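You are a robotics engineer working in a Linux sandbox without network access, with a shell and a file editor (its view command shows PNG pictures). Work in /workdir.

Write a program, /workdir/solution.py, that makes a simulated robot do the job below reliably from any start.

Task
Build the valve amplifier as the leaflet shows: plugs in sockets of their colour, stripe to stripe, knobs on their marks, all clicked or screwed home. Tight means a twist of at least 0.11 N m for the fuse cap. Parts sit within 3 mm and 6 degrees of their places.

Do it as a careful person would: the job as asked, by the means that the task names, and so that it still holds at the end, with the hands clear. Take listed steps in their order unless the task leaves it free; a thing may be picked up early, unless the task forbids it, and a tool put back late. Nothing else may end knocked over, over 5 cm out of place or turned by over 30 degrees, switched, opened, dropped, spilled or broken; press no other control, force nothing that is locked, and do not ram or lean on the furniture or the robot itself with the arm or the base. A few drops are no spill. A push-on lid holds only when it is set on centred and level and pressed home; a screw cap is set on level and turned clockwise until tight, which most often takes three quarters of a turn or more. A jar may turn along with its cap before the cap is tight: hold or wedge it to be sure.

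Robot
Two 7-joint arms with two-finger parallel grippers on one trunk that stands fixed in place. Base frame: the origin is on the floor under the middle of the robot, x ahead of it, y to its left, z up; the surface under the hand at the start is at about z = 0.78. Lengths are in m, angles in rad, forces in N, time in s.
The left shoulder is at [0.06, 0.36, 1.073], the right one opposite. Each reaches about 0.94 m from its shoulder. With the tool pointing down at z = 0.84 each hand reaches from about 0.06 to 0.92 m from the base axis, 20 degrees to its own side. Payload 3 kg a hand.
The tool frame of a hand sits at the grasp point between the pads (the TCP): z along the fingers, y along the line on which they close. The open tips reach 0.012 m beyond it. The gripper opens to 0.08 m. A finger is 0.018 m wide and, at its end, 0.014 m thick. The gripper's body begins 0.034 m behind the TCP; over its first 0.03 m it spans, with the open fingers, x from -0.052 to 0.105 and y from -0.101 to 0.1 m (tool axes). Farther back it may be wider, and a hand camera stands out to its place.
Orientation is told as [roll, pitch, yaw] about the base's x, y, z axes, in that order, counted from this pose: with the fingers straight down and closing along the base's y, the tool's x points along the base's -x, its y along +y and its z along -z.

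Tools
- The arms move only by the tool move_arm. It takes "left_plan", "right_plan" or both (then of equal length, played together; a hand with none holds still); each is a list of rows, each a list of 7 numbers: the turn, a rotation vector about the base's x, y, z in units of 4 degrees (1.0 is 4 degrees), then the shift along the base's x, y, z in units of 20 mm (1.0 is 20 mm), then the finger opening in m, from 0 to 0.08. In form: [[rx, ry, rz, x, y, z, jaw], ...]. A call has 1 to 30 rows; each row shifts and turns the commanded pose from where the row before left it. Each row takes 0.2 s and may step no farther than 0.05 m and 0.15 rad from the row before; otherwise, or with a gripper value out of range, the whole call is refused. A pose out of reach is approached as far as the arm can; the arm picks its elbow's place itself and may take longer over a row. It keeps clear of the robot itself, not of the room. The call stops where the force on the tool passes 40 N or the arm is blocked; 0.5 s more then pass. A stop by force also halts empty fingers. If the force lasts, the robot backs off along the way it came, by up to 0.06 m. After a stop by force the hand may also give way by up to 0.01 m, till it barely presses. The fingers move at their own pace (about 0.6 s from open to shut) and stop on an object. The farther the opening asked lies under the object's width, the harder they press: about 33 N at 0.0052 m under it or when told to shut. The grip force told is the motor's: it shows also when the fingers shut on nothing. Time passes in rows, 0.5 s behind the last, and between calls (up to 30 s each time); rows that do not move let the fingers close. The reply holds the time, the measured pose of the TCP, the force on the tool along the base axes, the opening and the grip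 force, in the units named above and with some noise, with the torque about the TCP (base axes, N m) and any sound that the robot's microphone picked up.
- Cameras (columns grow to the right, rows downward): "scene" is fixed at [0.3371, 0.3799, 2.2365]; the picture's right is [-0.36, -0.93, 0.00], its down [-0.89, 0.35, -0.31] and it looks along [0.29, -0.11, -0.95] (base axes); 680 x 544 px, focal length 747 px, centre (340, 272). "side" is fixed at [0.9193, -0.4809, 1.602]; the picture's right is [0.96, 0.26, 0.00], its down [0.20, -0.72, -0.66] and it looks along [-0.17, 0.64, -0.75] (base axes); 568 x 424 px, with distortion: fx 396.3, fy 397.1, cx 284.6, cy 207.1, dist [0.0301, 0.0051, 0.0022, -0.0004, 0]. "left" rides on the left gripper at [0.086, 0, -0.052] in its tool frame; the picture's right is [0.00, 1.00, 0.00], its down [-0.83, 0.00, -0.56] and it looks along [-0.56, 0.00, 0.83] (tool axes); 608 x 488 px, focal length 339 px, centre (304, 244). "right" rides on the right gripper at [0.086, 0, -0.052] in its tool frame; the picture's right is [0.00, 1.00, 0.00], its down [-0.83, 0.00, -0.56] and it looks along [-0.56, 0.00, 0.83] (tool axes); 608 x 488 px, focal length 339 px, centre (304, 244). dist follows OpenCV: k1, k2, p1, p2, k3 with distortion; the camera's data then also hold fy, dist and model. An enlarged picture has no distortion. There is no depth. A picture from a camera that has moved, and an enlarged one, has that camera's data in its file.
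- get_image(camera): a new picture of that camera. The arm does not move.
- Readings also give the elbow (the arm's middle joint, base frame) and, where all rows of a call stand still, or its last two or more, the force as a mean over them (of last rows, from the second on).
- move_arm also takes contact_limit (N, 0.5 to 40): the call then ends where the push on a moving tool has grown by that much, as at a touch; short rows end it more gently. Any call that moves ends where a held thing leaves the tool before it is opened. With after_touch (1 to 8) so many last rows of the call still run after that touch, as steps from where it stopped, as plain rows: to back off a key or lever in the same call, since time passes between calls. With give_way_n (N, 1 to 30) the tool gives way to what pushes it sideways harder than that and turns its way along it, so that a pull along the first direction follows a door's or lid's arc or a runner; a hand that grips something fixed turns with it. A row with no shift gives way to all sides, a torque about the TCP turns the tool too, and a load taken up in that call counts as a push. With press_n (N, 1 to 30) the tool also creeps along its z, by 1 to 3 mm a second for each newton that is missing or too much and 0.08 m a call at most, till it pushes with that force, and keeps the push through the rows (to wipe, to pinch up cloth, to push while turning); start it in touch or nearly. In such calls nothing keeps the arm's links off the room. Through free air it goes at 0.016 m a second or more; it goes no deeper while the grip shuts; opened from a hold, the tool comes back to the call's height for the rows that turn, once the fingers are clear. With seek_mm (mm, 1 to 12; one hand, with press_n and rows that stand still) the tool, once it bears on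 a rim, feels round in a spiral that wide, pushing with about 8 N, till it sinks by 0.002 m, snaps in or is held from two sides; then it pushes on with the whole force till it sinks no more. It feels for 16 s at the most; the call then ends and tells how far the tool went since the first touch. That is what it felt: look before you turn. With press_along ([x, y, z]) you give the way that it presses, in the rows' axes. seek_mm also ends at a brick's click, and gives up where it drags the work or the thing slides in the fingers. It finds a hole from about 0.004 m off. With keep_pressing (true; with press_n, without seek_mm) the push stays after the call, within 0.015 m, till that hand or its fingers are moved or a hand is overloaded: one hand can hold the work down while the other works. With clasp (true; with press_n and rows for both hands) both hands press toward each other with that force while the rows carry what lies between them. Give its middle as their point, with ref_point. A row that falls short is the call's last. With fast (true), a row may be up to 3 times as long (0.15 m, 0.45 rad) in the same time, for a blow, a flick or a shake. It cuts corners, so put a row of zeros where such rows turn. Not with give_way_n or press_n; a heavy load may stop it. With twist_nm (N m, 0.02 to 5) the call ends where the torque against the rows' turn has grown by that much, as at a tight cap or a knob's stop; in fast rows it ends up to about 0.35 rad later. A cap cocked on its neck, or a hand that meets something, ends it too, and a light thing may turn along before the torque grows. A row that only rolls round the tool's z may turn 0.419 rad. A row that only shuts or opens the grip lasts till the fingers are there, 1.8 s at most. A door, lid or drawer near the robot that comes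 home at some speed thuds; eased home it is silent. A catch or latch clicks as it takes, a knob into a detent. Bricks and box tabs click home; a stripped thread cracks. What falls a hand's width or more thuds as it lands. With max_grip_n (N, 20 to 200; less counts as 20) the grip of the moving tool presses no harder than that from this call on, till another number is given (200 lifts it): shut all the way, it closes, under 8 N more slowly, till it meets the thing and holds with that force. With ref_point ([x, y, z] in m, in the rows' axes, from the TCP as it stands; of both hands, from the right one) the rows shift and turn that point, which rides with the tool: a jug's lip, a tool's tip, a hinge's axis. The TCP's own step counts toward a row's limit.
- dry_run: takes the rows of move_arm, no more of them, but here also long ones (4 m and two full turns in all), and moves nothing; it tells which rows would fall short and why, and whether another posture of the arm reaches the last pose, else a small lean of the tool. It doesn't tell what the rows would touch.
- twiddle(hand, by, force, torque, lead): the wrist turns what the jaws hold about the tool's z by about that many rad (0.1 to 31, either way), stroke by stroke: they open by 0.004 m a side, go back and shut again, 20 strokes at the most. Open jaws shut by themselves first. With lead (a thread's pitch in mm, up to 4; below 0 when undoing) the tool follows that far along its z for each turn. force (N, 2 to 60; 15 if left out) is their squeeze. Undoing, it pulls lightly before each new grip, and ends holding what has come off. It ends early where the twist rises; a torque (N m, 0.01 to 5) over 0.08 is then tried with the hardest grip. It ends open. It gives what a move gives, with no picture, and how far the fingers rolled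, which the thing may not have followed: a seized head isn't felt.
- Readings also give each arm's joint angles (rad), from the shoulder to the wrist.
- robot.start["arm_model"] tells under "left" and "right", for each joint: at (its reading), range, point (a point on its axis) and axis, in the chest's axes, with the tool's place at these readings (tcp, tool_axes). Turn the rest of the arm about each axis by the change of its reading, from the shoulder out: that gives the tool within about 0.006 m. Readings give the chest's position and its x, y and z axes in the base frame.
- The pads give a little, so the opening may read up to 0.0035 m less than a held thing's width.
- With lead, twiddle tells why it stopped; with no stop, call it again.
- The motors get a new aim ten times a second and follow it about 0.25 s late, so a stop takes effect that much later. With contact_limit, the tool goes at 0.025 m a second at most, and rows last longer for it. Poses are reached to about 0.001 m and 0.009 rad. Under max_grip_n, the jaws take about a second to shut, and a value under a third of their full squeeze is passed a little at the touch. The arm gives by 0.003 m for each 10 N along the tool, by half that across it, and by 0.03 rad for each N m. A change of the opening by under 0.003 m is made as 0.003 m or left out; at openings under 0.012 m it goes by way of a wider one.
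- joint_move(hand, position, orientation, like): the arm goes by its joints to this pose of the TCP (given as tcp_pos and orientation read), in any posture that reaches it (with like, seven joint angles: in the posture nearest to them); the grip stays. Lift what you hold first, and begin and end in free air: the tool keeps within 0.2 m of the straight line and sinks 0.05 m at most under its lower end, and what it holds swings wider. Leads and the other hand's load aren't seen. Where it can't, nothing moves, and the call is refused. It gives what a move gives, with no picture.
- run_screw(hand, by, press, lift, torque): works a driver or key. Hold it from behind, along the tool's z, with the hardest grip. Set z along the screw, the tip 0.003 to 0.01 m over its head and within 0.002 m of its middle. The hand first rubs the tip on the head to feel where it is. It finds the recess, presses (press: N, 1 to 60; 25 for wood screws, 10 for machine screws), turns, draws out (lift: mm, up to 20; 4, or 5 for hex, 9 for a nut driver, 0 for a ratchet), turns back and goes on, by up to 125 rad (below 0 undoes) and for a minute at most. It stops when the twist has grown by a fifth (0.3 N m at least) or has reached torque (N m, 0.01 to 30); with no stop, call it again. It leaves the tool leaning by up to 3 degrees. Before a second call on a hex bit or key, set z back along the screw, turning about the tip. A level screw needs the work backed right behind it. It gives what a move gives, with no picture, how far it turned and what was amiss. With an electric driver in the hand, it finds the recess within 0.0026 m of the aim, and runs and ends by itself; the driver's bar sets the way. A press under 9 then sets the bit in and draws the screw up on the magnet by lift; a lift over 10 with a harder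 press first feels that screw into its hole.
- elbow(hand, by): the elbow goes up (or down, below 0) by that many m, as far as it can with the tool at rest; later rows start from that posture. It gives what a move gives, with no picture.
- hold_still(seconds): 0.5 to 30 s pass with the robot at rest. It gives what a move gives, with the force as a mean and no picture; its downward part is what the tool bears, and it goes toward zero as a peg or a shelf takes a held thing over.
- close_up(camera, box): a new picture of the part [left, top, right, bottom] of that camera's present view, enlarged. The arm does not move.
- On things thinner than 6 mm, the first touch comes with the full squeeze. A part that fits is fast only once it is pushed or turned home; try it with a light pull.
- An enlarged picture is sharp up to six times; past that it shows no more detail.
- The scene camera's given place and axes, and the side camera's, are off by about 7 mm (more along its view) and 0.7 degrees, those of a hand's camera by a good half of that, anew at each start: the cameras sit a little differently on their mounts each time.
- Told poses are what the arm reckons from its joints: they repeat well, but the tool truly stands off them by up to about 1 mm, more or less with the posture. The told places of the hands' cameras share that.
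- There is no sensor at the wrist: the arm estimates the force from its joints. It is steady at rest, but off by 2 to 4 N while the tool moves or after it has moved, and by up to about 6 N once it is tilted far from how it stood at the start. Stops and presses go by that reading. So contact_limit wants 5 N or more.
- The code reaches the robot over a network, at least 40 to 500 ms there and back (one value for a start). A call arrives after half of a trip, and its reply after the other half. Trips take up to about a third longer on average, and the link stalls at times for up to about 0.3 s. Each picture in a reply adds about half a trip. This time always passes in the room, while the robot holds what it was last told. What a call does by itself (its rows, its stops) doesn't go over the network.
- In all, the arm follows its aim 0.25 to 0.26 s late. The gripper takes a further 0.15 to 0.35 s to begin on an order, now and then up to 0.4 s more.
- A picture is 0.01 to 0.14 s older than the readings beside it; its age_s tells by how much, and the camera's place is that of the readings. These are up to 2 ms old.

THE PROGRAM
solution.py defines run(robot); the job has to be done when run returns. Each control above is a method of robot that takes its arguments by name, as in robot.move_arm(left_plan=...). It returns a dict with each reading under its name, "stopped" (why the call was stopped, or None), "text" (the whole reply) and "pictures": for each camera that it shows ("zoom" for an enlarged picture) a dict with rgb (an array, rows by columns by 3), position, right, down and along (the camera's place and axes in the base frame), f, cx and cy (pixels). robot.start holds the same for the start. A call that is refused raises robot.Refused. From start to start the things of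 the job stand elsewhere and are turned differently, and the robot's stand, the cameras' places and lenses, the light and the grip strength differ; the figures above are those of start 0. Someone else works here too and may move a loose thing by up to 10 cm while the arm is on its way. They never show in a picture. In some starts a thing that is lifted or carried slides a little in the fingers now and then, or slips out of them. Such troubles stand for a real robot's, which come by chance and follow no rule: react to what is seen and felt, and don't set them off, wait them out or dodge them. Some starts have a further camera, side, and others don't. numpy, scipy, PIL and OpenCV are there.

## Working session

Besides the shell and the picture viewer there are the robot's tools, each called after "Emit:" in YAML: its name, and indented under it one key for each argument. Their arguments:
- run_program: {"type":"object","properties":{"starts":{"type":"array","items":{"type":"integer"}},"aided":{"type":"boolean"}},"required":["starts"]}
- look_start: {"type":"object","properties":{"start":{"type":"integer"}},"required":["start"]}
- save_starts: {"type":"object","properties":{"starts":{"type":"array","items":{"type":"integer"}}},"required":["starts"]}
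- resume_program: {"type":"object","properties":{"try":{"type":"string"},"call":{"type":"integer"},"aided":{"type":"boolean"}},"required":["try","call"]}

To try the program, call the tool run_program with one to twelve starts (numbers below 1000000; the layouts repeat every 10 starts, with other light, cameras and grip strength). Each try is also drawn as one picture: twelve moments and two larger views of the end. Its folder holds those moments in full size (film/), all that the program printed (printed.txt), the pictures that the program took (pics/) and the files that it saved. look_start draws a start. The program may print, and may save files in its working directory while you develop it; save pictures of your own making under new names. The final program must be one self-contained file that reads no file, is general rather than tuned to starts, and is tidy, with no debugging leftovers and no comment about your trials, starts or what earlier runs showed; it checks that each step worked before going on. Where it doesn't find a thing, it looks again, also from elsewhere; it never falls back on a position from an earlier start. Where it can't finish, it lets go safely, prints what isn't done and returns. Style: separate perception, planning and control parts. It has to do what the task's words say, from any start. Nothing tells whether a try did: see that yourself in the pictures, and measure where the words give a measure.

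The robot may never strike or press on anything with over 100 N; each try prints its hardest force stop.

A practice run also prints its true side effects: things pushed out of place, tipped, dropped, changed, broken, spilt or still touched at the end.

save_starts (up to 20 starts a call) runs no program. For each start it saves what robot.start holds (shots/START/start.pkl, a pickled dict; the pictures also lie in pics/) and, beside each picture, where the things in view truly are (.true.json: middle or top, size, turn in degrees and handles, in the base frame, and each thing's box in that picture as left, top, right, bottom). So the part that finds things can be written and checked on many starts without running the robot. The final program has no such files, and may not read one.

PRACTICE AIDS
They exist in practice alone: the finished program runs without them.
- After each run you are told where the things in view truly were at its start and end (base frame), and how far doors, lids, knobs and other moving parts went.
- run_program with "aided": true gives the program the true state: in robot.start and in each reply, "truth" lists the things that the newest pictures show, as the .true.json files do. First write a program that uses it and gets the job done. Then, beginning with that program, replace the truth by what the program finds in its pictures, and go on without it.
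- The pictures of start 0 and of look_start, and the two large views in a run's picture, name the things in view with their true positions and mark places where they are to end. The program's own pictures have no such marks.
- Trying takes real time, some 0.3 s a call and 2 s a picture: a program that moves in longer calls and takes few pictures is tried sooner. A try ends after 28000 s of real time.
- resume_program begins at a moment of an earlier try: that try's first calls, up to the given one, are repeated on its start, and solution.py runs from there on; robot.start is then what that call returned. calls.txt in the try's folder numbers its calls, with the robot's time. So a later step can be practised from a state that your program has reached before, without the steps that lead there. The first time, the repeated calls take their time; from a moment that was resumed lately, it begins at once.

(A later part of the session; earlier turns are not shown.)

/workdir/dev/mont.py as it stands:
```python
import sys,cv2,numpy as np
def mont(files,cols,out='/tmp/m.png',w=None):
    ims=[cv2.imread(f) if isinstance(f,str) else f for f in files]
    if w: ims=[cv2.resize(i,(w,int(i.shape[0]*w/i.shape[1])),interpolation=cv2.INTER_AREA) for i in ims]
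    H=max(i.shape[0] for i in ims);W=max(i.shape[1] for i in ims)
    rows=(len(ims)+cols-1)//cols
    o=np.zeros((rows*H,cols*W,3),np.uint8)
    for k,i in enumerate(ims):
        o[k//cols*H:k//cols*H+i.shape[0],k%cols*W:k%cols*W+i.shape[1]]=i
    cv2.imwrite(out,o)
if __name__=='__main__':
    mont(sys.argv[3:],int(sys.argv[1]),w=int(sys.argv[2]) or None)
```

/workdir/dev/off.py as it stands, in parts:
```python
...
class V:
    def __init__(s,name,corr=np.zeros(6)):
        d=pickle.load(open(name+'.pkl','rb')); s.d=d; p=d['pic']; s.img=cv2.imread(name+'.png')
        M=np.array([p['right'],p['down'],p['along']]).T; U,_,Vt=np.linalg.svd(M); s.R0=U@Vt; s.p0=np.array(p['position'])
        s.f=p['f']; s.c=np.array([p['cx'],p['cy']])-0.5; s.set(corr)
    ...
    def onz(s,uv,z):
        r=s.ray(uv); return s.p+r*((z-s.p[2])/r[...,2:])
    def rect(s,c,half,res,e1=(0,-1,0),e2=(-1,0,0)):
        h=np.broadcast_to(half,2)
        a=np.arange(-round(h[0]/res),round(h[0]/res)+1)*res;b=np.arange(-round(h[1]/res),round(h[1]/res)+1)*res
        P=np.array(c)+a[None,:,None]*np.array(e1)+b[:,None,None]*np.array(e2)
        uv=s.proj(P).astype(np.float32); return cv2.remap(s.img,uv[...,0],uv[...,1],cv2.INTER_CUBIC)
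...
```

Emit:
run_program:
  starts: [2]
  aided: true

```text
start 2: the program ran to its end; ended at 165 s after 138 calls; force stops 0; side effects: none; picture: runs/007_start2/film.png
truly, at the start (base frame, m): transformer cover middle [0.922, -0.154, 0.814], turned -40.0 degrees; transformer cover middle [0.567, -0.119, 0.814], turned 152.0 degrees; transformer cover middle [0.895, 0.245, 0.814], turned -62.0 degrees; valve shield middle [0.735, -0.085, 0.816], turned 92.0 degrees; valve shield middle [0.618, -0.3, 0.816], turned -47.0 degrees; power valve middle [0.794, 0.573, 0.803], turned -97.0 degrees; power valve middle [0.588, 0.422, 0.803], turned -110.0 degrees; power valve middle [0.72, 0.452, 0.803], turned -161.0 degrees; power valve middle [0.549, 0.583, 0.803], turned -162.0 degrees; rectifier valve middle [0.752, 0.385, 0.842], turned -72.0 degrees; driver valve middle [0.561, 0.233, 0.803], turned 158.0 degrees; driver valve middle [0.646, 0.623, 0.797], turned 43.0 degrees; capacitor can middle [0.677, 0.385, 0.831], turned -66.0 degrees; capacitor can middle [0.571, 0.32, 0.804], turned -72.0 degrees; control knob middle [0.675, -0.117, 0.797], turned -4.0 degrees; control knob middle [0.657, -0.162, 0.797], turned -130.0 degrees
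truly, at the end (base frame, m): transformer cover middle [0.922, -0.154, 0.814], turned -40.0 degrees; transformer cover middle [0.807, 0.009, 0.86], turned 90.0 degrees; transformer cover middle [0.895, 0.245, 0.814], turned -62.0 degrees; valve shield middle [0.735, -0.085, 0.816], turned 92.0 degrees; valve shield middle [0.668, 0.042, 0.862], turned -45.0 degrees; power valve middle [0.794, 0.573, 0.803], turned -97.0 degrees; power valve middle [0.588, 0.422, 0.803], turned -110.0 degrees; power valve middle [0.72, 0.452, 0.803], turned -161.0 degrees; power valve middle [0.549, 0.583, 0.803], turned -162.0 degrees; rectifier valve middle [0.736, 0.14, 0.888], turned -86.0 degrees; driver valve middle [0.561, 0.233, 0.803], turned 158.0 degrees; driver valve middle [0.646, 0.623, 0.797], turned 42.0 degrees; capacitor can middle [0.806, 0.204, 0.876], turned -90.0 degrees; capacitor can middle [0.571, 0.32, 0.804], turned -72.0 degrees; control knob middle [0.675, -0.117, 0.797], turned -4.0 degrees; control knob middle [0.66, 0.095, 0.844], turned -90.0 degrees
grip [0.6767, 0.3848, 0.8632] [0.8, 1.7, 0.0] [-0.22, 0.01, 0.2] 0.031 35.6
13.0:0 10.3:1 6.6:-1 4.3:1 1.0:1 0.9:5 0.8:10 0.8:13 0.7:17 -0.2:21 heard: snap -0.2:26 -0.2:30 [ 0.5  0.7 -0.2]
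[([0.806, 0.204, 0.876], -90.0, 0), ([0.571, 0.32, 0.804], -72.0, 90)]
grip [0.7518, 0.3852, 0.8796] [0.5, 1.6, 0.6] [-0.06, -0.02, 0.04] 0.035 35.1
13.1:0 10.4:1 9.0:3 6.8:5 5.7:8 5.2:11 4.6:15 3.9:18 0.3:18 heard: snap 0.3:22 0.3:27 0.3:32 [ 2.  -0.6  0.3]
[([0.736, 0.14, 0.888], -86.0, 2)]
grip [0.6574, -0.1619, 0.8054] [0.4, -1.4, 4.1] [0.23, 0.05, 0.21] 0.0228 34.8
8.5:2 5.2:2 4.1:6 4.0:10 3.8:14 2.7:19 heard: snap 2.6:24 2.5:29 1.1:32 [0.8 1.  1.1]
[([0.675, -0.117, 0.797], -4.0, 0), ([0.66, 0.095, 0.844], -90.0, 0)]
grip [0.5662, -0.1198, 0.8302] [1.0, -2.0, 0.4] [0.08, 0.12, 0.16] 0.0541 34.9
49.2:-2 46.0:-2 43.3:-1 39.6:-1 36.7:1 33.9:2 30.9:2 27.8:0 24.9:-0 22.3:-0 18.6:-1 16.2:-1 13.2:-2 9.9:-1 7.1:-1 3.9:0 1.6:0 1.5:4 1.3:6 1.2:12 1.2:16 1.0:19 0.9:24 0.9:28 0.8:31 [1.1 1.  0.8]
[([0.922, -0.154, 0.814], -40.0, 0), ([0.807, 0.009, 0.86], 90.0, 0), ([0.895, 0.245, 0.814], -62.0, 0)]
grip [0.6175, -0.3006, 0.8352] [-0.2, -0.8, -0.3] [0.01, -0.03, 0.27] 0.0386 35.2
14.6:1 10.9:1 9.2:1 5.9:1 3.0:1 1.4:4 1.4:7 1.3:12 1.4:16 1.4:22 1.3:27 1.3:32 [1.4 0.6 1.3]
[([0.735, -0.085, 0.816], 92.0, 0), ([0.668, 0.042, 0.862], -45.0, 0)]
```

```bash
cd /workdir && python3 dev/mont.py 3 500 runs/007_start2/?.png
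```

```text
(no output)
```

View /tmp/m.png

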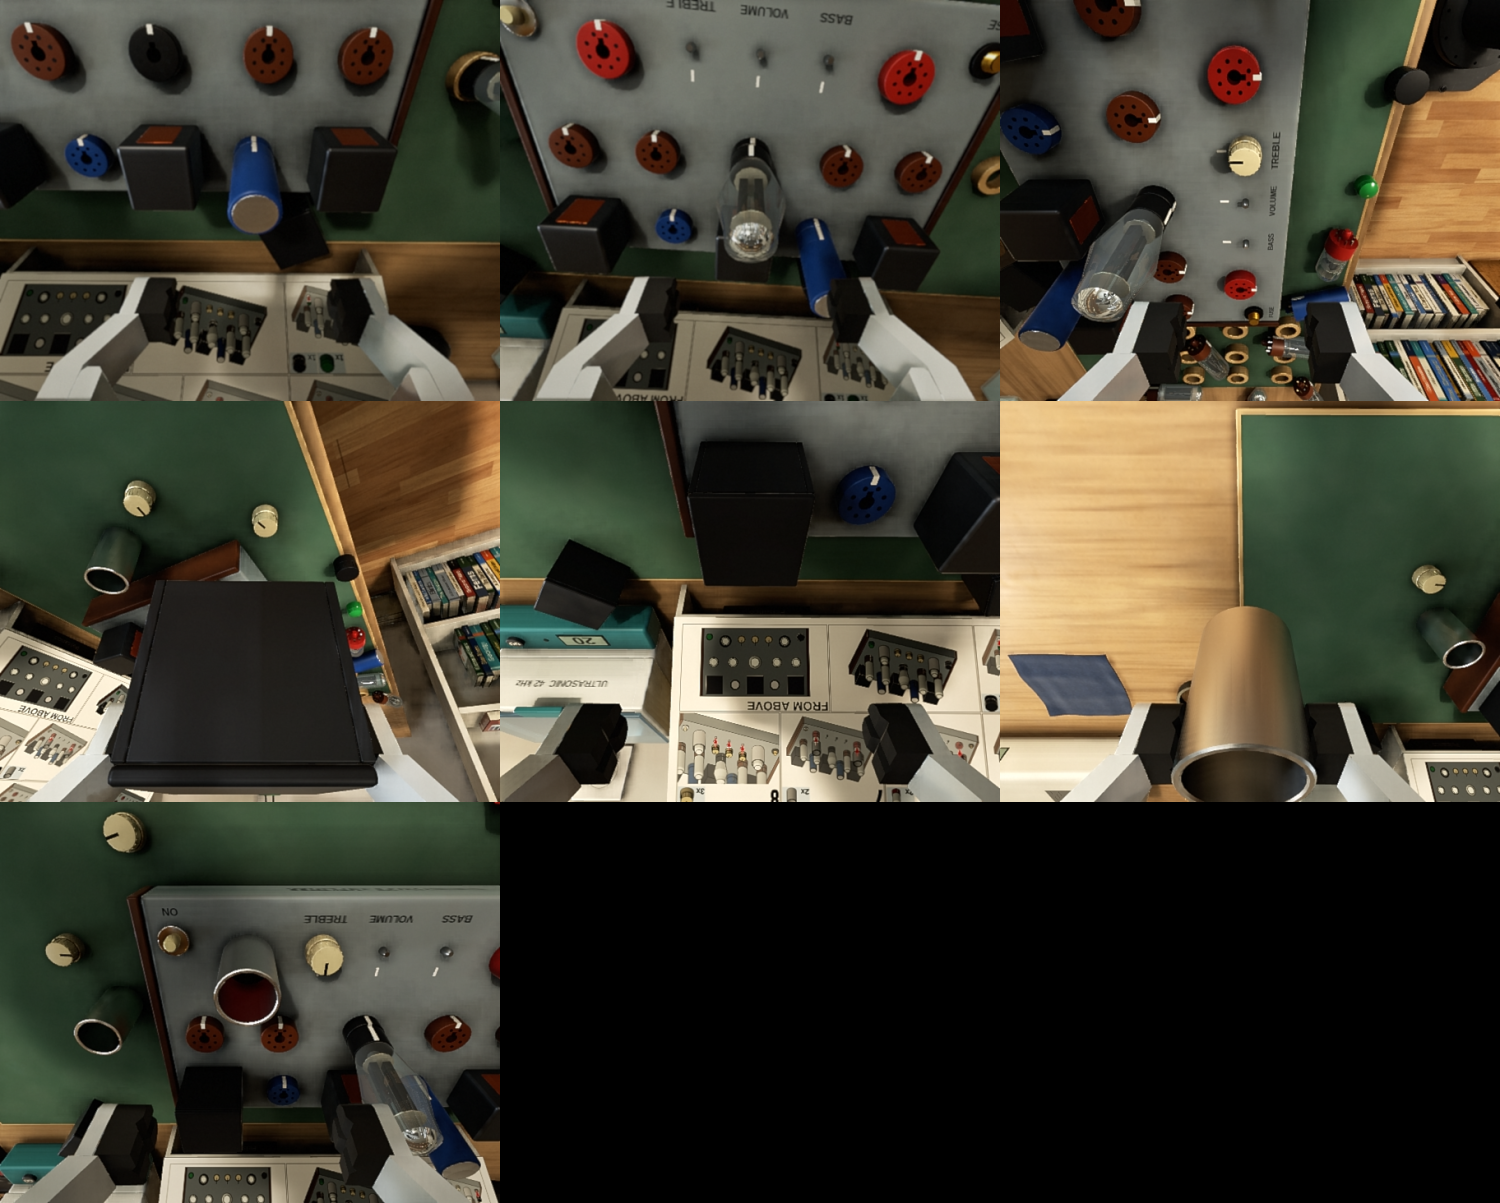

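```bash
cd /workdir
mkdir -p src && cat > src/00_head.py <<'E'
"""Builds the valve amplifier kit in the order of its leaflet.

The file has five parts: geometry, the kit's dimensions, perception, planning and control.
Lengths are in metres and angles in radians; poses are given in the robot's base frame.
"""
import itertools
from dataclasses import dataclass, field

import cv2
import numpy as np
from scipy import ndimage
from scipy.optimize import least_squares
from scipy.spatial.transform import Rotation

# ======================================================================================
# Geometry
# ======================================================================================

MM = 0.001
DEG = np.pi / 180
UP = np.array([0.0, 0.0, 1.0])
TOOL_DOWN = np.diag([-1.0, 1.0, -1.0])
HANDS = ("left", "right")


def unit(v):
    return v / np.maximum(np.linalg.norm(v, axis=-1, keepdims=True), 1e-12)


def dot(a, b):
    return np.sum(a * b, axis=-1)


def wrap(angle):
    return (angle + np.pi) % (2 * np.pi) - np.pi


def rotation(vector):
    return Rotation.from_rotvec(vector).as_matrix()


def rotation_vector(matrix):
    return Rotation.from_matrix(matrix).as_rotvec()


def rot_x(angle):
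    return rotation(np.multiply.outer(angle, [1.0, 0.0, 0.0]))


def rot_y(angle):
    return rotation(np.multiply.outer(angle, [0.0, 1.0, 0.0]))


def rot_z(angle):
    return rotation(np.multiply.outer(angle, UP))


def heading(angle):
    """The level unit vector at this angle from the x axis."""
    angle = np.asarray(angle, float)
    return np.stack([np.cos(angle), np.sin(angle), np.zeros_like(angle)], axis=-1)


def bearing(v):
    return np.arctan2(v[..., 1], v[..., 0])


def swing(a, b):
    """The shortest rotation vector that takes the unit vector a to b."""
    axis = np.cross(a, b)
    return unit(axis) * np.arctan2(np.linalg.norm(axis, axis=-1), dot(a, b))[..., None]


def level_distance(a, b):
    return np.linalg.norm((np.asarray(a) - b)[..., :2], axis=-1)


class Pose:
    """A position p with axes R, or an array of them."""

    def __init__(self, p=(0.0, 0.0, 0.0), R=np.eye(3)):
        self.p = np.asarray(p, float)
        self.R = np.asarray(R, float)

    def __matmul__(self, other):
        return Pose(self.p + (self.R @ other.p[..., None])[..., 0], self.R @ other.R)

    def __getitem__(self, index):
        return Pose(self.p[index], self.R[index])

    def __len__(self):
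        return len(self.p)

    @staticmethod
    def stack(poses):
        return Pose(np.concatenate([q.p.reshape(-1, 3) for q in poses]),
                    np.concatenate([q.R.reshape(-1, 3, 3) for q in poses]))

    @property
    def axis(self):
        return self.R[..., 2]

    @property
    def yaw(self):
        return bearing(self.R[..., 0])

    @property
    def lean(self):
        return np.arccos(np.clip(self.R[..., 2, 2], -1, 1))

    def inverse(self):
        back = np.swapaxes(self.R, -1, -2)
        return Pose(-(back @ self.p[..., None])[..., 0], back)

    def apply(self, points):
        points = np.asarray(points, float)
        if points.ndim == 1:
            return self.p + self.R @ points
        return points @ np.swapaxes(self.R, -1, -2) + self.p[..., None, :]

    def shifted(self, by):
        p = self.p + by
        return Pose(p, np.broadcast_to(self.R, p.shape + (3,)))

    def raised(self, by):
        return self.shifted(np.multiply.outer(by, UP))

    def turned(self, vector, about):
        turn = rotation(vector)
        return Pose(about + turn @ (self.p - about), turn @ self.R)


E
cat > src/20_view.py <<'E'
# ======================================================================================
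# Perception
# ======================================================================================

class View:
    """A picture with its camera. The mount error is a shift and a turn in the camera's axes."""

    def __init__(self, picture, mount_error=np.zeros(6), tool=None, opening=None):
        self.rgb = np.ascontiguousarray(picture["rgb"])
        left, _, right = np.linalg.svd(np.column_stack([picture[k] for k in ("right", "down", "along")]))
        self.told = Pose(picture["position"], left @ right)
        self.focal = float(picture["f"])
        self.centre = np.array([picture["cx"], picture["cy"]], float) - 0.5
        self.size = np.array(self.rgb.shape[1::-1])
        self.tool, self.opening = tool, opening
        self.remount(mount_error)

    def remount(self, error):
        self.camera = self.told @ Pose(error[:3], rotation(error[3:6]))
        return self

    def project(self, points):
        local = (points - self.camera.p) @ self.camera.R
        return local[..., :2] / np.maximum(local[..., 2:], 1e-3) * self.focal + self.centre

    def rays(self, pixels):
        flat = (np.asarray(pixels, float) - self.centre) / self.focal
        return np.concatenate([flat, np.ones_like(flat[..., :1])], axis=-1) @ self.camera.R.T

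    def at_height(self, pixels, z):
        rays = self.rays(pixels)
        return self.camera.p + rays * (z - self.camera.p[2]) / np.minimum(rays[..., 2:], -1e-3)

    def pixel_size(self, point):
        return abs((point - self.camera.p) @ self.camera.axis) / self.focal

    def contains(self, points, border=2):
        pixels = self.project(points)
        return np.all((pixels >= border) & (pixels < self.size - 1 - border), axis=-1)

    def sample(self, image, points):
        return sample(image, self.project(points))

    def patch(self, image, frame, half, step):
        """The image as it lies on the xy plane of a frame: rows run along x, columns along y."""
        ticks = np.arange(-round(half / step), round(half / step) + 1) * step
        points = frame.p + ticks[:, None, None] * frame.R[:, 0] + ticks[None, :, None] * frame.R[:, 1]
        return self.sample(image, points)


def sample(image, pixels):
    """Interpolates an image at an array of (column, row) places."""
    shape = pixels.shape[:-1]
    grid = np.clip(pixels, -1e4, 1e4).astype(np.float32).reshape(-1, shape[-1] if shape else 1, 2)
    values = cv2.remap(image, grid, None, cv2.INTER_LINEAR, borderMode=cv2.BORDER_REPLICATE)
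    return values.reshape(shape + image.shape[2:])


def blobs(mask, least_area):
    """The middles (column, row) and areas of the connected regions of a mask."""
    _, _, stats, middles = cv2.connectedComponentsWithStats(mask.astype(np.uint8))
    return [(m, s[cv2.CC_STAT_AREA]) for m, s in zip(middles[1:], stats[1:]) if s[cv2.CC_STAT_AREA] >= least_area]


def peak_offset(before, at, after):
    """Where the parabola through three equally spaced values peaks."""
    return np.clip(0.5 * (before - after) / np.minimum(before + after - 2 * at, -1e-9), -1, 1)


E
cat > src/22_chassis.py <<'E'
# ---- The chassis, which also serves to calibrate the cameras -------------------------

def spot_chassis(view):
    """A rough chassis pose from the pattern of its red and blue sockets, or None."""
    rgb = cv2.GaussianBlur(view.rgb.astype(np.float32), (0, 0), 1.0) + 6
    red = rgb[..., 0] > 2.8 * np.maximum(rgb[..., 1], rgb[..., 2])
    blue = (rgb[..., 2] > 1.8 * rgb[..., 0]) & (rgb[..., 2] > 1.25 * rgb[..., 1])
    height = TABLE_HEIGHT + MAT_THICKNESS + DECK_HEIGHT + SOCKET_HEIGHT
    found = []
    for mask in (red, blue):
        closed = cv2.morphologyEx(mask.astype(np.uint8), cv2.MORPH_CLOSE, np.ones((5, 5), np.uint8))
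        found.append(np.array([view.at_height(middle, height) for middle, _ in blobs(closed, 25)]))
    reds, blues = found
    best, least = None, 20 * MM
    if len(reds) < 2 or len(blues) < 2:
        return None
    for a, b in itertools.permutations(reds, 2):
        pose = Pose((a + b) / 2, rot_z(bearing(a - b) - np.pi / 2)) @ Pose(-np.mean(DRIVER.seats, axis=0))
        misfit = sum(level_distance(seen, pose.apply(seat)).min()
                     for kind, seen in ((DRIVER, reds), (CAPACITOR, blues)) for seat in kind.seats) / 2
        if misfit < least:
            best, least = pose, misfit
    return best


class Landmark:
    """A flat pattern on the chassis, drawn by a function of x and y."""

    STEP = 0.2 * MM

    def __init__(self, places, half, brightness, valid):
        self.places = [np.array(place) for place in places]
        self.half = half
        count = 2 * round(half / self.STEP) + 1
        x, y = np.meshgrid(*[(np.arange(4 * count) - (4 * count - 1) / 2) * self.STEP / 4] * 2, indexing="ij")
        drawing = cv2.resize(brightness(x, y).astype(np.float32), (count, count), interpolation=cv2.INTER_AREA)
        self.pattern = cv2.GaussianBlur(drawing, (0, 0), 1.5)
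        self.mask = cv2.resize(valid(x, y).astype(np.float32), (count, count), interpolation=cv2.INTER_NEAREST)

    def match(self, view, brightness, frame, reach):
        """The pixel of the pattern that is expected at this frame, or None."""
        if not view.contains(frame.p, self.half / view.pixel_size(frame.p)):
            return None
        patch = view.patch(brightness, frame, self.half + reach, self.STEP)
        fit = np.nan_to_num(cv2.matchTemplate(patch, self.pattern, cv2.TM_CCOEFF_NORMED, mask=self.mask), 0, 0, 0, 0)
        i, j = np.unravel_index(np.argmax(fit), fit.shape)
        if not (0.8 < fit[i, j] < 1.01 and 0 < min(i, j) and max(i, j) < len(fit) - 1):
            return None
        offset = np.array([i + peak_offset(*fit[i - 1:i + 2, j]), j + peak_offset(*fit[i, j - 1:j + 2])])
        return view.project(frame.p + frame.R[:, :2] @ (offset - (len(fit) - 1) / 2) * self.STEP)


def socket_face(x, y):
    keyhole = (np.hypot(x, y) < 4.4 * MM) | ((abs(y) < 1.7 * MM) & (x < 0) & (x > -7 * MM))
    pins = heading((np.arange(8) + 0.5) * np.pi / 4) * 9.5 * MM
    pinholes = np.any([np.hypot(x - px, y - py) < 1.3 * MM for px, py, _ in pins], axis=0)
    return 1.0 - keyhole - 0.85 * pinholes


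SOCKET_FACES = Landmark(
    [seat for kind in (DRIVER, POWER, CAPACITOR) for seat in kind.seats], 14 * MM, socket_face,
    lambda x, y: (np.hypot(x, y) < 13.5 * MM) & ~((abs(y) < 3 * MM) & (x < -10 * MM)))
KNOB_MARKS = Landmark(
    [(-56.5 * MM, seat[1], 0.0) for seat in KNOB.seats], 6 * MM,
    lambda x, y: (abs(x) < 3.5 * MM) & (abs(y) < 0.8 * MM), lambda x, y: abs(y) < 3.5 * MM)


def sight_landmarks(view, chassis, reach, landmarks=(SOCKET_FACES, KNOB_MARKS)):
    """Pairs of a point in the chassis frame and the pixel where the view shows it."""
    brightness = view.rgb.max(axis=2).astype(np.float32)
    pairs = [(place, mark.match(view, brightness, chassis @ Pose(place), reach))
             for mark in landmarks for place in mark.places]
    return [(place, pixel) for place, pixel in pairs if pixel is not None]


def calibrate(views, chassis, spread):
    """Fits a camera's mount error and the chassis pose to views of the chassis.

    spread holds the expected errors of the mount's shift and turn and of the chassis's.
    Returns the mount error, the chassis pose and the number of views that took part.
    """
    def placed(x):
        return Pose(chassis.p + x[6:9], rot_z(x[9]) @ chassis.R)

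    def misfit(x):
        parts = [x / prior]
        for view, places, pixels in seen:
            scale = view.pixel_size(chassis.p) / (0.4 * MM)
            parts.append(((view.remount(x).project(placed(x).apply(places)) - pixels) * scale).ravel())
        return np.concatenate(parts)

    prior = np.repeat(spread, [3, 3, 3, 1])
    solution, seen = np.zeros(10), []
    for reach, landmarks in ((22 * MM, [SOCKET_FACES]), (4 * MM, [SOCKET_FACES, KNOB_MARKS])):
        pairs = [sight_landmarks(view.remount(solution), placed(solution), reach, landmarks) for view in views]
        seen = [(view, *map(np.array, zip(*found))) for view, found in zip(views, pairs) if len(found) >= 3]
        solution = least_squares(misfit, solution, x_scale=prior).x
        solution = least_squares(misfit, solution, x_scale=prior, loss="soft_l1", f_scale=2.0).x
    return solution[:6], placed(solution), len(seen)


E
cat > src/30_reach.py <<'E'
# ======================================================================================
# Planning
# ======================================================================================

@dataclass
class Posture:
    """How an arm stands, elbow up, at one or more tool poses."""
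    slack: np.ndarray       # length left before the arm is stretched
    bend: np.ndarray        # angle between the forearm and the tool
    roll: np.ndarray        # reading of the last joint
    outward: np.ndarray     # direction from the wrist to the tool's axis
    wrist: np.ndarray
    elbow: np.ndarray
    ease: np.ndarray        # 1 where comfortable, below 0 where out of reach


class Reach:
    """A quick model of what one arm can reach, taken from the robot's description of it."""

    def __init__(self, model, chest):
        points, axes = np.array(model["point"]), np.array(model["axis"])
        tool_axis = unit(np.array(model["tcp"]) - points[6])
        self.shoulder = np.array(chest) + points[0]
        self.upper = np.linalg.norm(points[3] - points[1])
        self.fore = np.linalg.norm(points[4] - points[3])
        self.crank = np.arccos(abs(axes[4] @ unit(points[4] - points[3])))
        self.offset = np.linalg.norm(points[6] - points[5])
        self.length = np.linalg.norm(np.array(model["tcp"]) - points[6])
        self.sense = -np.sign(axes[6] @ tool_axis)
        self.roll_range = model["range"][6]

    def posture(self, tool):
        flange = tool.p - self.length * tool.axis
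        forearm = unit(unit((flange - self.shoulder) * [1, 1, 0]) - 0.4 * UP)
        outward = np.zeros_like(flange)
        for _ in range(8):
            previous = outward
            outward = unit(0.5 * previous + unit(forearm - dot(forearm, tool.axis)[..., None] * tool.axis))
            span = flange - self.offset * outward - self.shoulder
            distance = np.linalg.norm(span, axis=-1)
            cosine = (distance ** 2 + self.fore ** 2 - self.upper ** 2) / (2 * distance * self.fore)
            slope = (np.arcsin(span[..., 2] / distance) - np.arccos(np.clip(cosine, -1, 1)))[..., None]
            radial = unit(span * [1, 1, 0])
            forearm = np.cos(slope - self.crank) * radial + np.sin(slope - self.crank) * UP
        wrist = self.shoulder + span
        elbow = wrist - self.fore * (np.cos(slope) * radial + np.sin(slope) * UP)
        slack = self.upper + self.fore - distance
        bend = np.arccos(np.clip(dot(forearm, tool.axis), -1, 1))
        twist = np.arccos(np.clip(dot(np.cross(outward, tool.axis), np.cross(UP, radial)), -1, 1))
        low, high = self.roll_range
        middle = (low + high) / 2
        angle = np.arctan2(-dot(outward, tool.R[..., 1]), -dot(outward, tool.R[..., 0]))
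        roll = middle + wrap(self.sense * angle - middle)
        ease = np.min([(slack - 6 * MM) / (30 * MM), (distance - 0.27) / 0.05, (bend - 0.3) / 0.25, (2.5 - bend) / 0.4,
                       (2.2 - twist) / 0.6, (roll - low - 0.12) / 0.25, (high - roll - 0.12) / 0.25,
                       (0.05 - np.linalg.norm(outward - previous, axis=-1)) / 0.02, np.ones_like(bend)], axis=0)
        return Posture(slack, bend, roll, outward, wrist, elbow, ease)

    def between(self, start, goal):
        """Evenly spaced tool poses from start to goal that keep the last joint inside its range."""
        ends = Pose.stack([start, goal])
        tilts, rolls = swing(-UP, ends.axis), self.posture(ends).roll
        turn = np.linalg.norm(tilts[1] - tilts[0]) + abs(rolls[1] - rolls[0])
        count = int(max(np.linalg.norm(goal.p - start.p) / (8 * MM), turn / 0.04)) + 2
        path = Pose(np.linspace(start.p, goal.p, count), rotation(np.linspace(*tilts, count)) @ TOOL_DOWN)
        missing = np.linspace(*rolls, count) - self.posture(path).roll
        return Pose(path.p, path.R @ rot_z(-self.sense * missing))


E
cat > src/10_kit.py <<'E'
TABLE_HEIGHT = 0.78
MAT_THICKNESS = 8 * MM
DECK_HEIGHT = 46 * MM
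SOCKET_HEIGHT = 12 * MM
class K:
    def __init__(s,seats): s.seats=np.array(seats)*MM
DRIVER=K([(-68,-98,12),(-68,98,12)]);POWER=K([(0,y,12) for y in(-135,-72,72,135)]);CAPACITOR=K([(72,-64,12),(72,64,12)]);KNOB=K([(-74,y,1) for y in(-45,0,45)])
E
cat src/*.py > /tmp/lib.py; cat > /tmp/t.py <<'E'
import sys,pickle,glob,time; sys.path.insert(0,'/tmp')
from lib import *
np.set_printoptions(precision=4,suppress=True,linewidth=200)
d=pickle.load(open('shots/0/start.pkl','rb'))
Rs={h:Reach(d['arm_model'][h],d['chest position']) for h in HANDS}
print(vars(Rs['left']))
for f in sorted(glob.glob('runs/004_start0/[cg]?.pkl')):
    st=pickle.load(open(f,'rb'))['st']; h='left' if '/c' in f else 'right'
    T=Pose(st[h+'_tcp_pos'],Rotation.from_euler('xyz',st[h+'_orientation']).as_matrix()@TOOL_DOWN)
    p=Rs[h].posture(T); print(st[h+'_joint angles'],np.array([p.bend,p.roll,p.slack,p.ease]),p.elbow-st[h+'_elbow'])
for s in range(20):
    d=pickle.load(open(f'shots/{s}/start.pkl','rb'))
    print(s,[(c,q.p.round(3),round(float(q.yaw),2)) for c in('scene','left','right') for q in [spot_chassis(View(d['pictures'][c]))] if q is not None])
vs=[]
for i in range(9):
    p=pickle.load(open(f'runs/004_start0/c{i}.pkl','rb'))['pic'];p['rgb']=cv2.imread(f'runs/004_start0/c{i}.png')[:,:,::-1];vs.append(View(p))
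t=time.time();m,c,n=calibrate(vs,spot_chassis(vs[0]),[.004,.007,.03,.1]);print(m,c.p,c.yaw,n,time.time()-t)
E
python3 /tmp/t.py
```

```text
{'shoulder': array([0.06  , 0.3599, 1.0729]), 'upper': np.float64(0.3266035670350218), 'fore': np.float64(0.3927605504630015), 'crank': np.float64(0.21168374098156362), 'offset': np.float64(0.1386232303764416), 'length': np.float64(0.10000009999995), 'sense': np.float64(1.0), 'roll_range': [-3.64774, 2.07694]}
[0.108, 1.019, 0.145, 0.485, -0.03, 2.103, 0.206] [1.5415 0.149  0.1083 1.    ] [-0.093   0.0094  0.146 ]
[0.236, 0.723, 0.112, 1.051, -0.302, 1.634, -0.702] [ 1.2495 -0.685   0.1221  1.    ] [-0.0466  0.0167  0.057 ]
[0.187, 0.604, -0.023, 1.276, 0.346, 1.4, 1.136] [1.0761 1.0906 0.1354 1.    ] [-0.0309 -0.0094  0.0297]
[0.227, 0.325, 0.047, 1.792, -0.016, 1.026, 0.276] [0.7265 0.2634 0.2186 1.    ] [ 0.0033 -0.0048 -0.0026]
[0.304, 0.04, -0.017, 2.443, -0.476, 0.262, 0.731] [  0.273    1.9126   0.1922 -55.6898] [ 0.1227  0.0112 -0.0655]
[-0.131, 0.49, 0.157, 1.588, 0.213, 1.073, -1.672] [ 0.7991 -1.7627  0.1689  1.    ] [-0.0023 -0.0319  0.0017]
[0.398, 0.579, -0.12, 1.346, 0.166, 1.197, 1.808] [0.8724 1.8302 0.1339 0.5069] [-0.0089  0.0097  0.0119]
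[0.197, 0.281, -0.075, 1.89, 0.759, 0.737, 1.71] [0.516  1.6395 0.1841 0.8642] [ 0.0295 -0.0291 -0.0248]
[0.291, 0.471, 0.18, 1.562, -0.737, 1.185, -1.326] [ 0.9023 -1.3005  0.1553  1.    ] [-0.0016  0.015   0.0045]
[0.291, 0.0, 0.199, 1.991, 0.0, 1.148, 0.49] [0.8497 0.4906 0.2843 1.    ] [-0.0085 -0.0047  0.0021]
[0.286, 0.002, 0.201, 1.988, 0.0, 1.152, -1.082] [ 0.8564 -1.0825  0.2833  1.    ] [-0.0093 -0.0047  0.0023]
[0.281, 0.003, 0.206, 1.988, 0.002, 1.155, 2.056] [ 0.8562  2.0554  0.2835 -0.3939] [-0.0093 -0.0045  0.0021]
[0.283, 0.003, 0.206, 1.991, -0.002, 1.148, 2.056] [ 0.8508  2.055   0.2838 -0.3923] [-0.0086 -0.0041  0.0019]
[0.279, 0.002, 0.209, 1.988, 0.002, 1.152, 0.49] [0.8526 0.49   0.2835 1.    ] [-0.0084 -0.0048  0.0023]
0 [('scene', array([0.751, 0.189, 0.834]), 0.0), ('left', array([0.724, 0.191, 0.834]), 0.01)]
1 [('left', array([0.729, 0.138, 0.834]), 0.0)]
2 [('scene', array([0.735, 0.132, 0.834]), -0.0), ('left', array([0.731, 0.144, 0.834]), -0.01)]
3 [('left', array([0.731, 0.046, 0.834]), 0.01)]
4 [('scene', array([0.749, 0.   , 0.834]), -0.01), ('right', array([ 0.732, -0.013,  0.834]), 0.0)]
5 [('scene', array([ 0.733, -0.013,  0.834]), -0.0), ('left', array([ 0.735, -0.01 ,  0.834]), 0.0), ('right', array([ 0.726, -0.021,  0.834]), 0.0)]
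6 [('left', array([0.73 , 0.09 , 0.834]), -0.0)]
7 [('scene', array([0.792, 0.052, 0.834]), 0.01), ('right', array([0.782, 0.022, 0.834]), 0.0)]
8 [('left', array([0.733, 0.147, 0.834]), 0.01)]
9 [('scene', array([0.739, 0.284, 0.834]), 0.0), ('left', array([0.724, 0.295, 0.834]), -0.0)]
10 [('scene', array([0.742, 0.199, 0.834]), 0.0), ('left', array([0.728, 0.191, 0.834]), -0.01)]
11 [('left', array([0.727, 0.144, 0.834]), -0.0)]
12 [('scene', array([0.741, 0.148, 0.834]), -0.0), ('left', array([0.732, 0.144, 0.834]), 0.0)]
13 [('scene', array([0.723, 0.047, 0.834]), 0.0), ('left', array([0.732, 0.035, 0.834]), -0.01)]
14 [('scene', array([ 0.725, -0.008,  0.834]), 0.0), ('left', array([ 0.728, -0.014,  0.834]), 0.01)]
15 [('left', array([ 0.727, -0.011,  0.834]), -0.01)]
16 [('scene', array([0.742, 0.11 , 0.834]), 0.01), ('left', array([0.729, 0.087, 0.834]), -0.01)]
17 [('scene', array([0.78 , 0.041, 0.834]), 0.01), ('left', array([0.787, 0.042, 0.834]), 0.01), ('right', array([0.789, 0.038, 0.834]), -0.0)]
18 [('scene', array([0.746, 0.141, 0.834]), -0.0), ('left', array([0.737, 0.141, 0.834]), 0.0), ('right', array([0.733, 0.133, 0.834]), 0.0)]
19 [('scene', array([0.719, 0.287, 0.834]), -0.0)]
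[ 0.003   0.0052 -0.0001 -0.0018  0.0062  0.0034] [0.7335 0.1896 0.8335] 0.0030297780397889307 9 6.19167685508728
```

```bash
cd /workdir && python3 - <<'E'
import re
s=open('src/30_reach.py').read()
s=s.replace('''        self.offset = np.linalg.norm(points[6] - points[5])
        self.length = np.linalg.norm(np.array(model["tcp"]) - points[6])
''','''        self.offset = np.linalg.norm(np.cross(model["tcp"] - points[5], tool_axis))
        self.length = (model["tcp"] - points[5]) @ tool_axis
''')
open('src/30_reach.py','w').write(s)
s=open('src/22_chassis.py').read()
s=s.replace("STEP = 0.2 * MM","STEP = 0.3 * MM").replace("(0, 0), 1.5)","(0, 0), 1.2)")
open('src/22_chassis.py','w').write(s)
E
cat src/*.py > /tmp/lib.py; python3 /tmp/t.py | sed -n '1,10p;$p'
cat > /tmp/t2.py <<'E'
import sys,pickle,glob,time; sys.path[:0]=['/tmp','dev']
from lib import *
from mont import mont
np.set_printoptions(precision=3,suppress=True,linewidth=200)
CH={0:(.734,.19),1:(.734,.14),2:(.734,.14),3:(.734,.04),4:(.734,-.01),5:(.734,-.01),6:(.734,.09),7:(.784,.04),8:(.734,.14),9:(.734,.29)}
V={}
for s in (0,2,4,5,7,9,10):
    d=pickle.load(open(f'shots/{s}/start.pkl','rb'));v=View(d['pictures']['scene']);c=Pose([*CH[s%10],.834])
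    r=spot_chassis(v); v.told=v.told.shifted(c.p-r.p); v.told=v.told.shifted(-c.p*[1,1,0]); v.remount(np.zeros(6)); V[s]=v
def tri(*obs):
    A=np.zeros((3,3));b=np.zeros(3)
    for s,*uv in obs:
        r=unit(V[s].rays(uv));M=np.eye(3)-np.outer(r,r);A+=M;b+=M@V[s].camera.p
    return np.linalg.solve(A,b)
print('leaf TL',tri((0,167,78),(10,148,115),(5,224,516),(7,167,58)))
print('leaf TR',tri((0,388,5),(10,356,7),(5,34,320),(4,508,41)))
print('leaf BL',tri((0,216,208),(10,225,238),(5,299,436),(2,488,417),(4,302,87)))
print('lamp top',tri((0,94,103),(10,80,144),(7,100,91),(2,628,446)))
print('lamp rim front',tri((0,124,185),(10,120,235),(7,140,160),(2,600,380)))
print('cleaner top FL',tri((0,416,84),(10,396,89),(4,479,142),(9,530,203)))
ims=[V[s].patch(V[s].rgb,Pose([0.1,0,.788],rot_z(np.pi)),0.8,0.002)[150:600] for s in (0,2,9,10)]
mont([i[:,:,::-1] for i in ims],2)
E
python3 /tmp/t2.py
```

```text
{'shoulder': array([0.06  , 0.3599, 1.0729]), 'upper': np.float64(0.3266035670350218), 'fore': np.float64(0.3927605504630015), 'crank': np.float64(0.21168374098156362), 'offset': np.float64(0.0880133834000755), 'length': np.float64(0.20709839290171064), 'sense': np.float64(1.0), 'roll_range': [-3.64774, 2.07694]}
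[0.108, 1.019, 0.145, 0.485, -0.03, 2.103, 0.206] [ 2.1125  0.1797 -0.0001 -0.2029] [ 0.0004 -0.0012 -0.0029]
[0.236, 0.723, 0.112, 1.051, -0.302, 1.634, -0.702] [ 1.6222 -0.7298  0.0306  0.8195] [-0.0034 -0.0088  0.0007]
[0.187, 0.604, -0.023, 1.276, 0.346, 1.4, 1.136] [1.3978 1.1411 0.0576 1.    ] [0.0008 0.0021 0.0004]
[0.227, 0.325, 0.047, 1.792, -0.016, 1.026, 0.276] [1.0277 0.2639 0.1505 1.    ] [-0.0005 -0.0036  0.    ]
[0.304, 0.04, -0.017, 2.443, -0.476, 0.262, 0.731] [ 0.2603  0.7284  0.32   -0.1586] [0.0004 0.0001 0.0003]
[-0.131, 0.49, 0.157, 1.588, 0.213, 1.073, -1.672] [ 1.087  -1.718   0.1084  1.    ] [-0.0007 -0.0158  0.0008]
[0.398, 0.579, -0.12, 1.346, 0.166, 1.197, 1.808] [1.1906 1.8454 0.0682 0.4463] [0.0027 0.0114 0.0009]
[0.197, 0.281, -0.075, 1.89, 0.759, 0.737, 1.71] [0.7236 1.7235 0.1738 0.934 ] [ 0.0001  0.0058 -0.0001]
[0.291, 0.471, 0.18, 1.562, -0.737, 1.185, -1.326] [ 1.1493 -1.3651  0.1058  1.    ] [-0.0081 -0.0148  0.0006]
[ 0.003   0.0052 -0.0001 -0.0018  0.0062  0.0034] [0.7335 0.1896 0.8335] 0.0030531781965511544 9 5.597931623458862
leaf TL [0.357 0.21  1.107]
leaf TR [ 0.365 -0.208  1.095]
leaf BL [0.216 0.206 0.847]
lamp top [0.272 0.312 1.213]
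lamp rim front [0.181 0.331 1.12 ]
cleaner top FL [ 0.295 -0.268  0.881]
```

View /tmp/m.png

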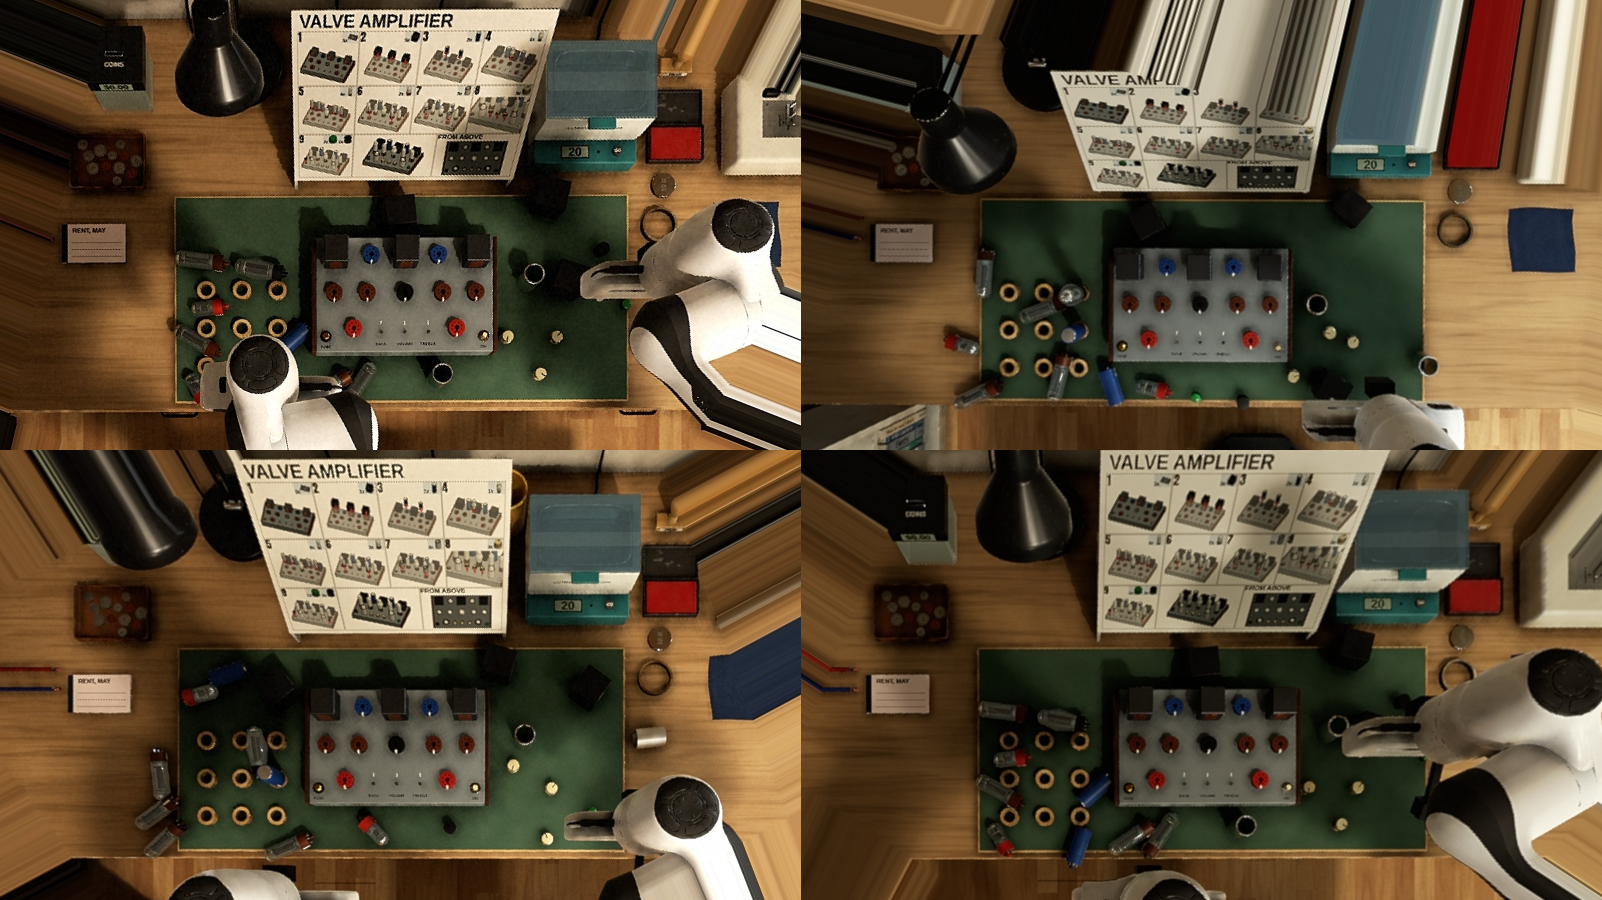

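```bash
cd /workdir
cat > /tmp/t.py <<'E'
import sys; sys.path.insert(0,'dev')
from off import *
corr=np.load('/tmp/corr3.npy')[:6]
ims=[]
for i,a,b,za,zb in [(1,(735-608,207),(1104-608,243),.8035,.8025),(2,(1308-1216,198),(1716-1216,255),.8115,.807),(3,(183,718-488),(437,697-488),.8035,.802),(4,(815-608,800-488),(1022-608,600-488),.8035,.8035)]:
    v=V(f'runs/003_start0/v{i}',corr)
    A,B=v.onz(a,za),v.onz(b,zb); e=(B-A)/np.linalg.norm(B-A); n=np.cross(e,v.p-A);n/=np.linalg.norm(n)
    im=v.rect(A+e*.04,(.06,.025),0.000125,e,n)
    im=(255*(im/255.)**0.6).astype(np.uint8)
    for k in range(-20,101,5): cv2.line(im,((k+20)*8,0),((k+20)*8,12 if k%10 else 25),(0,255,255),1); cv2.line(im,((k+20)*8,195),((k+20)*8,205),(0,255,255),1)
    for k in range(-20,21,5): cv2.line(im,(0,200+k*8),(20,200+k*8),(0,255,255),1)
    ims.append(im); print((v.p-A)@e,np.linalg.norm(np.cross(e,v.p-A)))
mont(ims,2)
E
python3 /tmp/t.py
```

```text
0.03235531345333363 0.27034303911718677
0.1125574292735938 0.264034503577462
0.02856730074445015 0.2513273782306056
0.07341253052693211 0.2477530747244444
```

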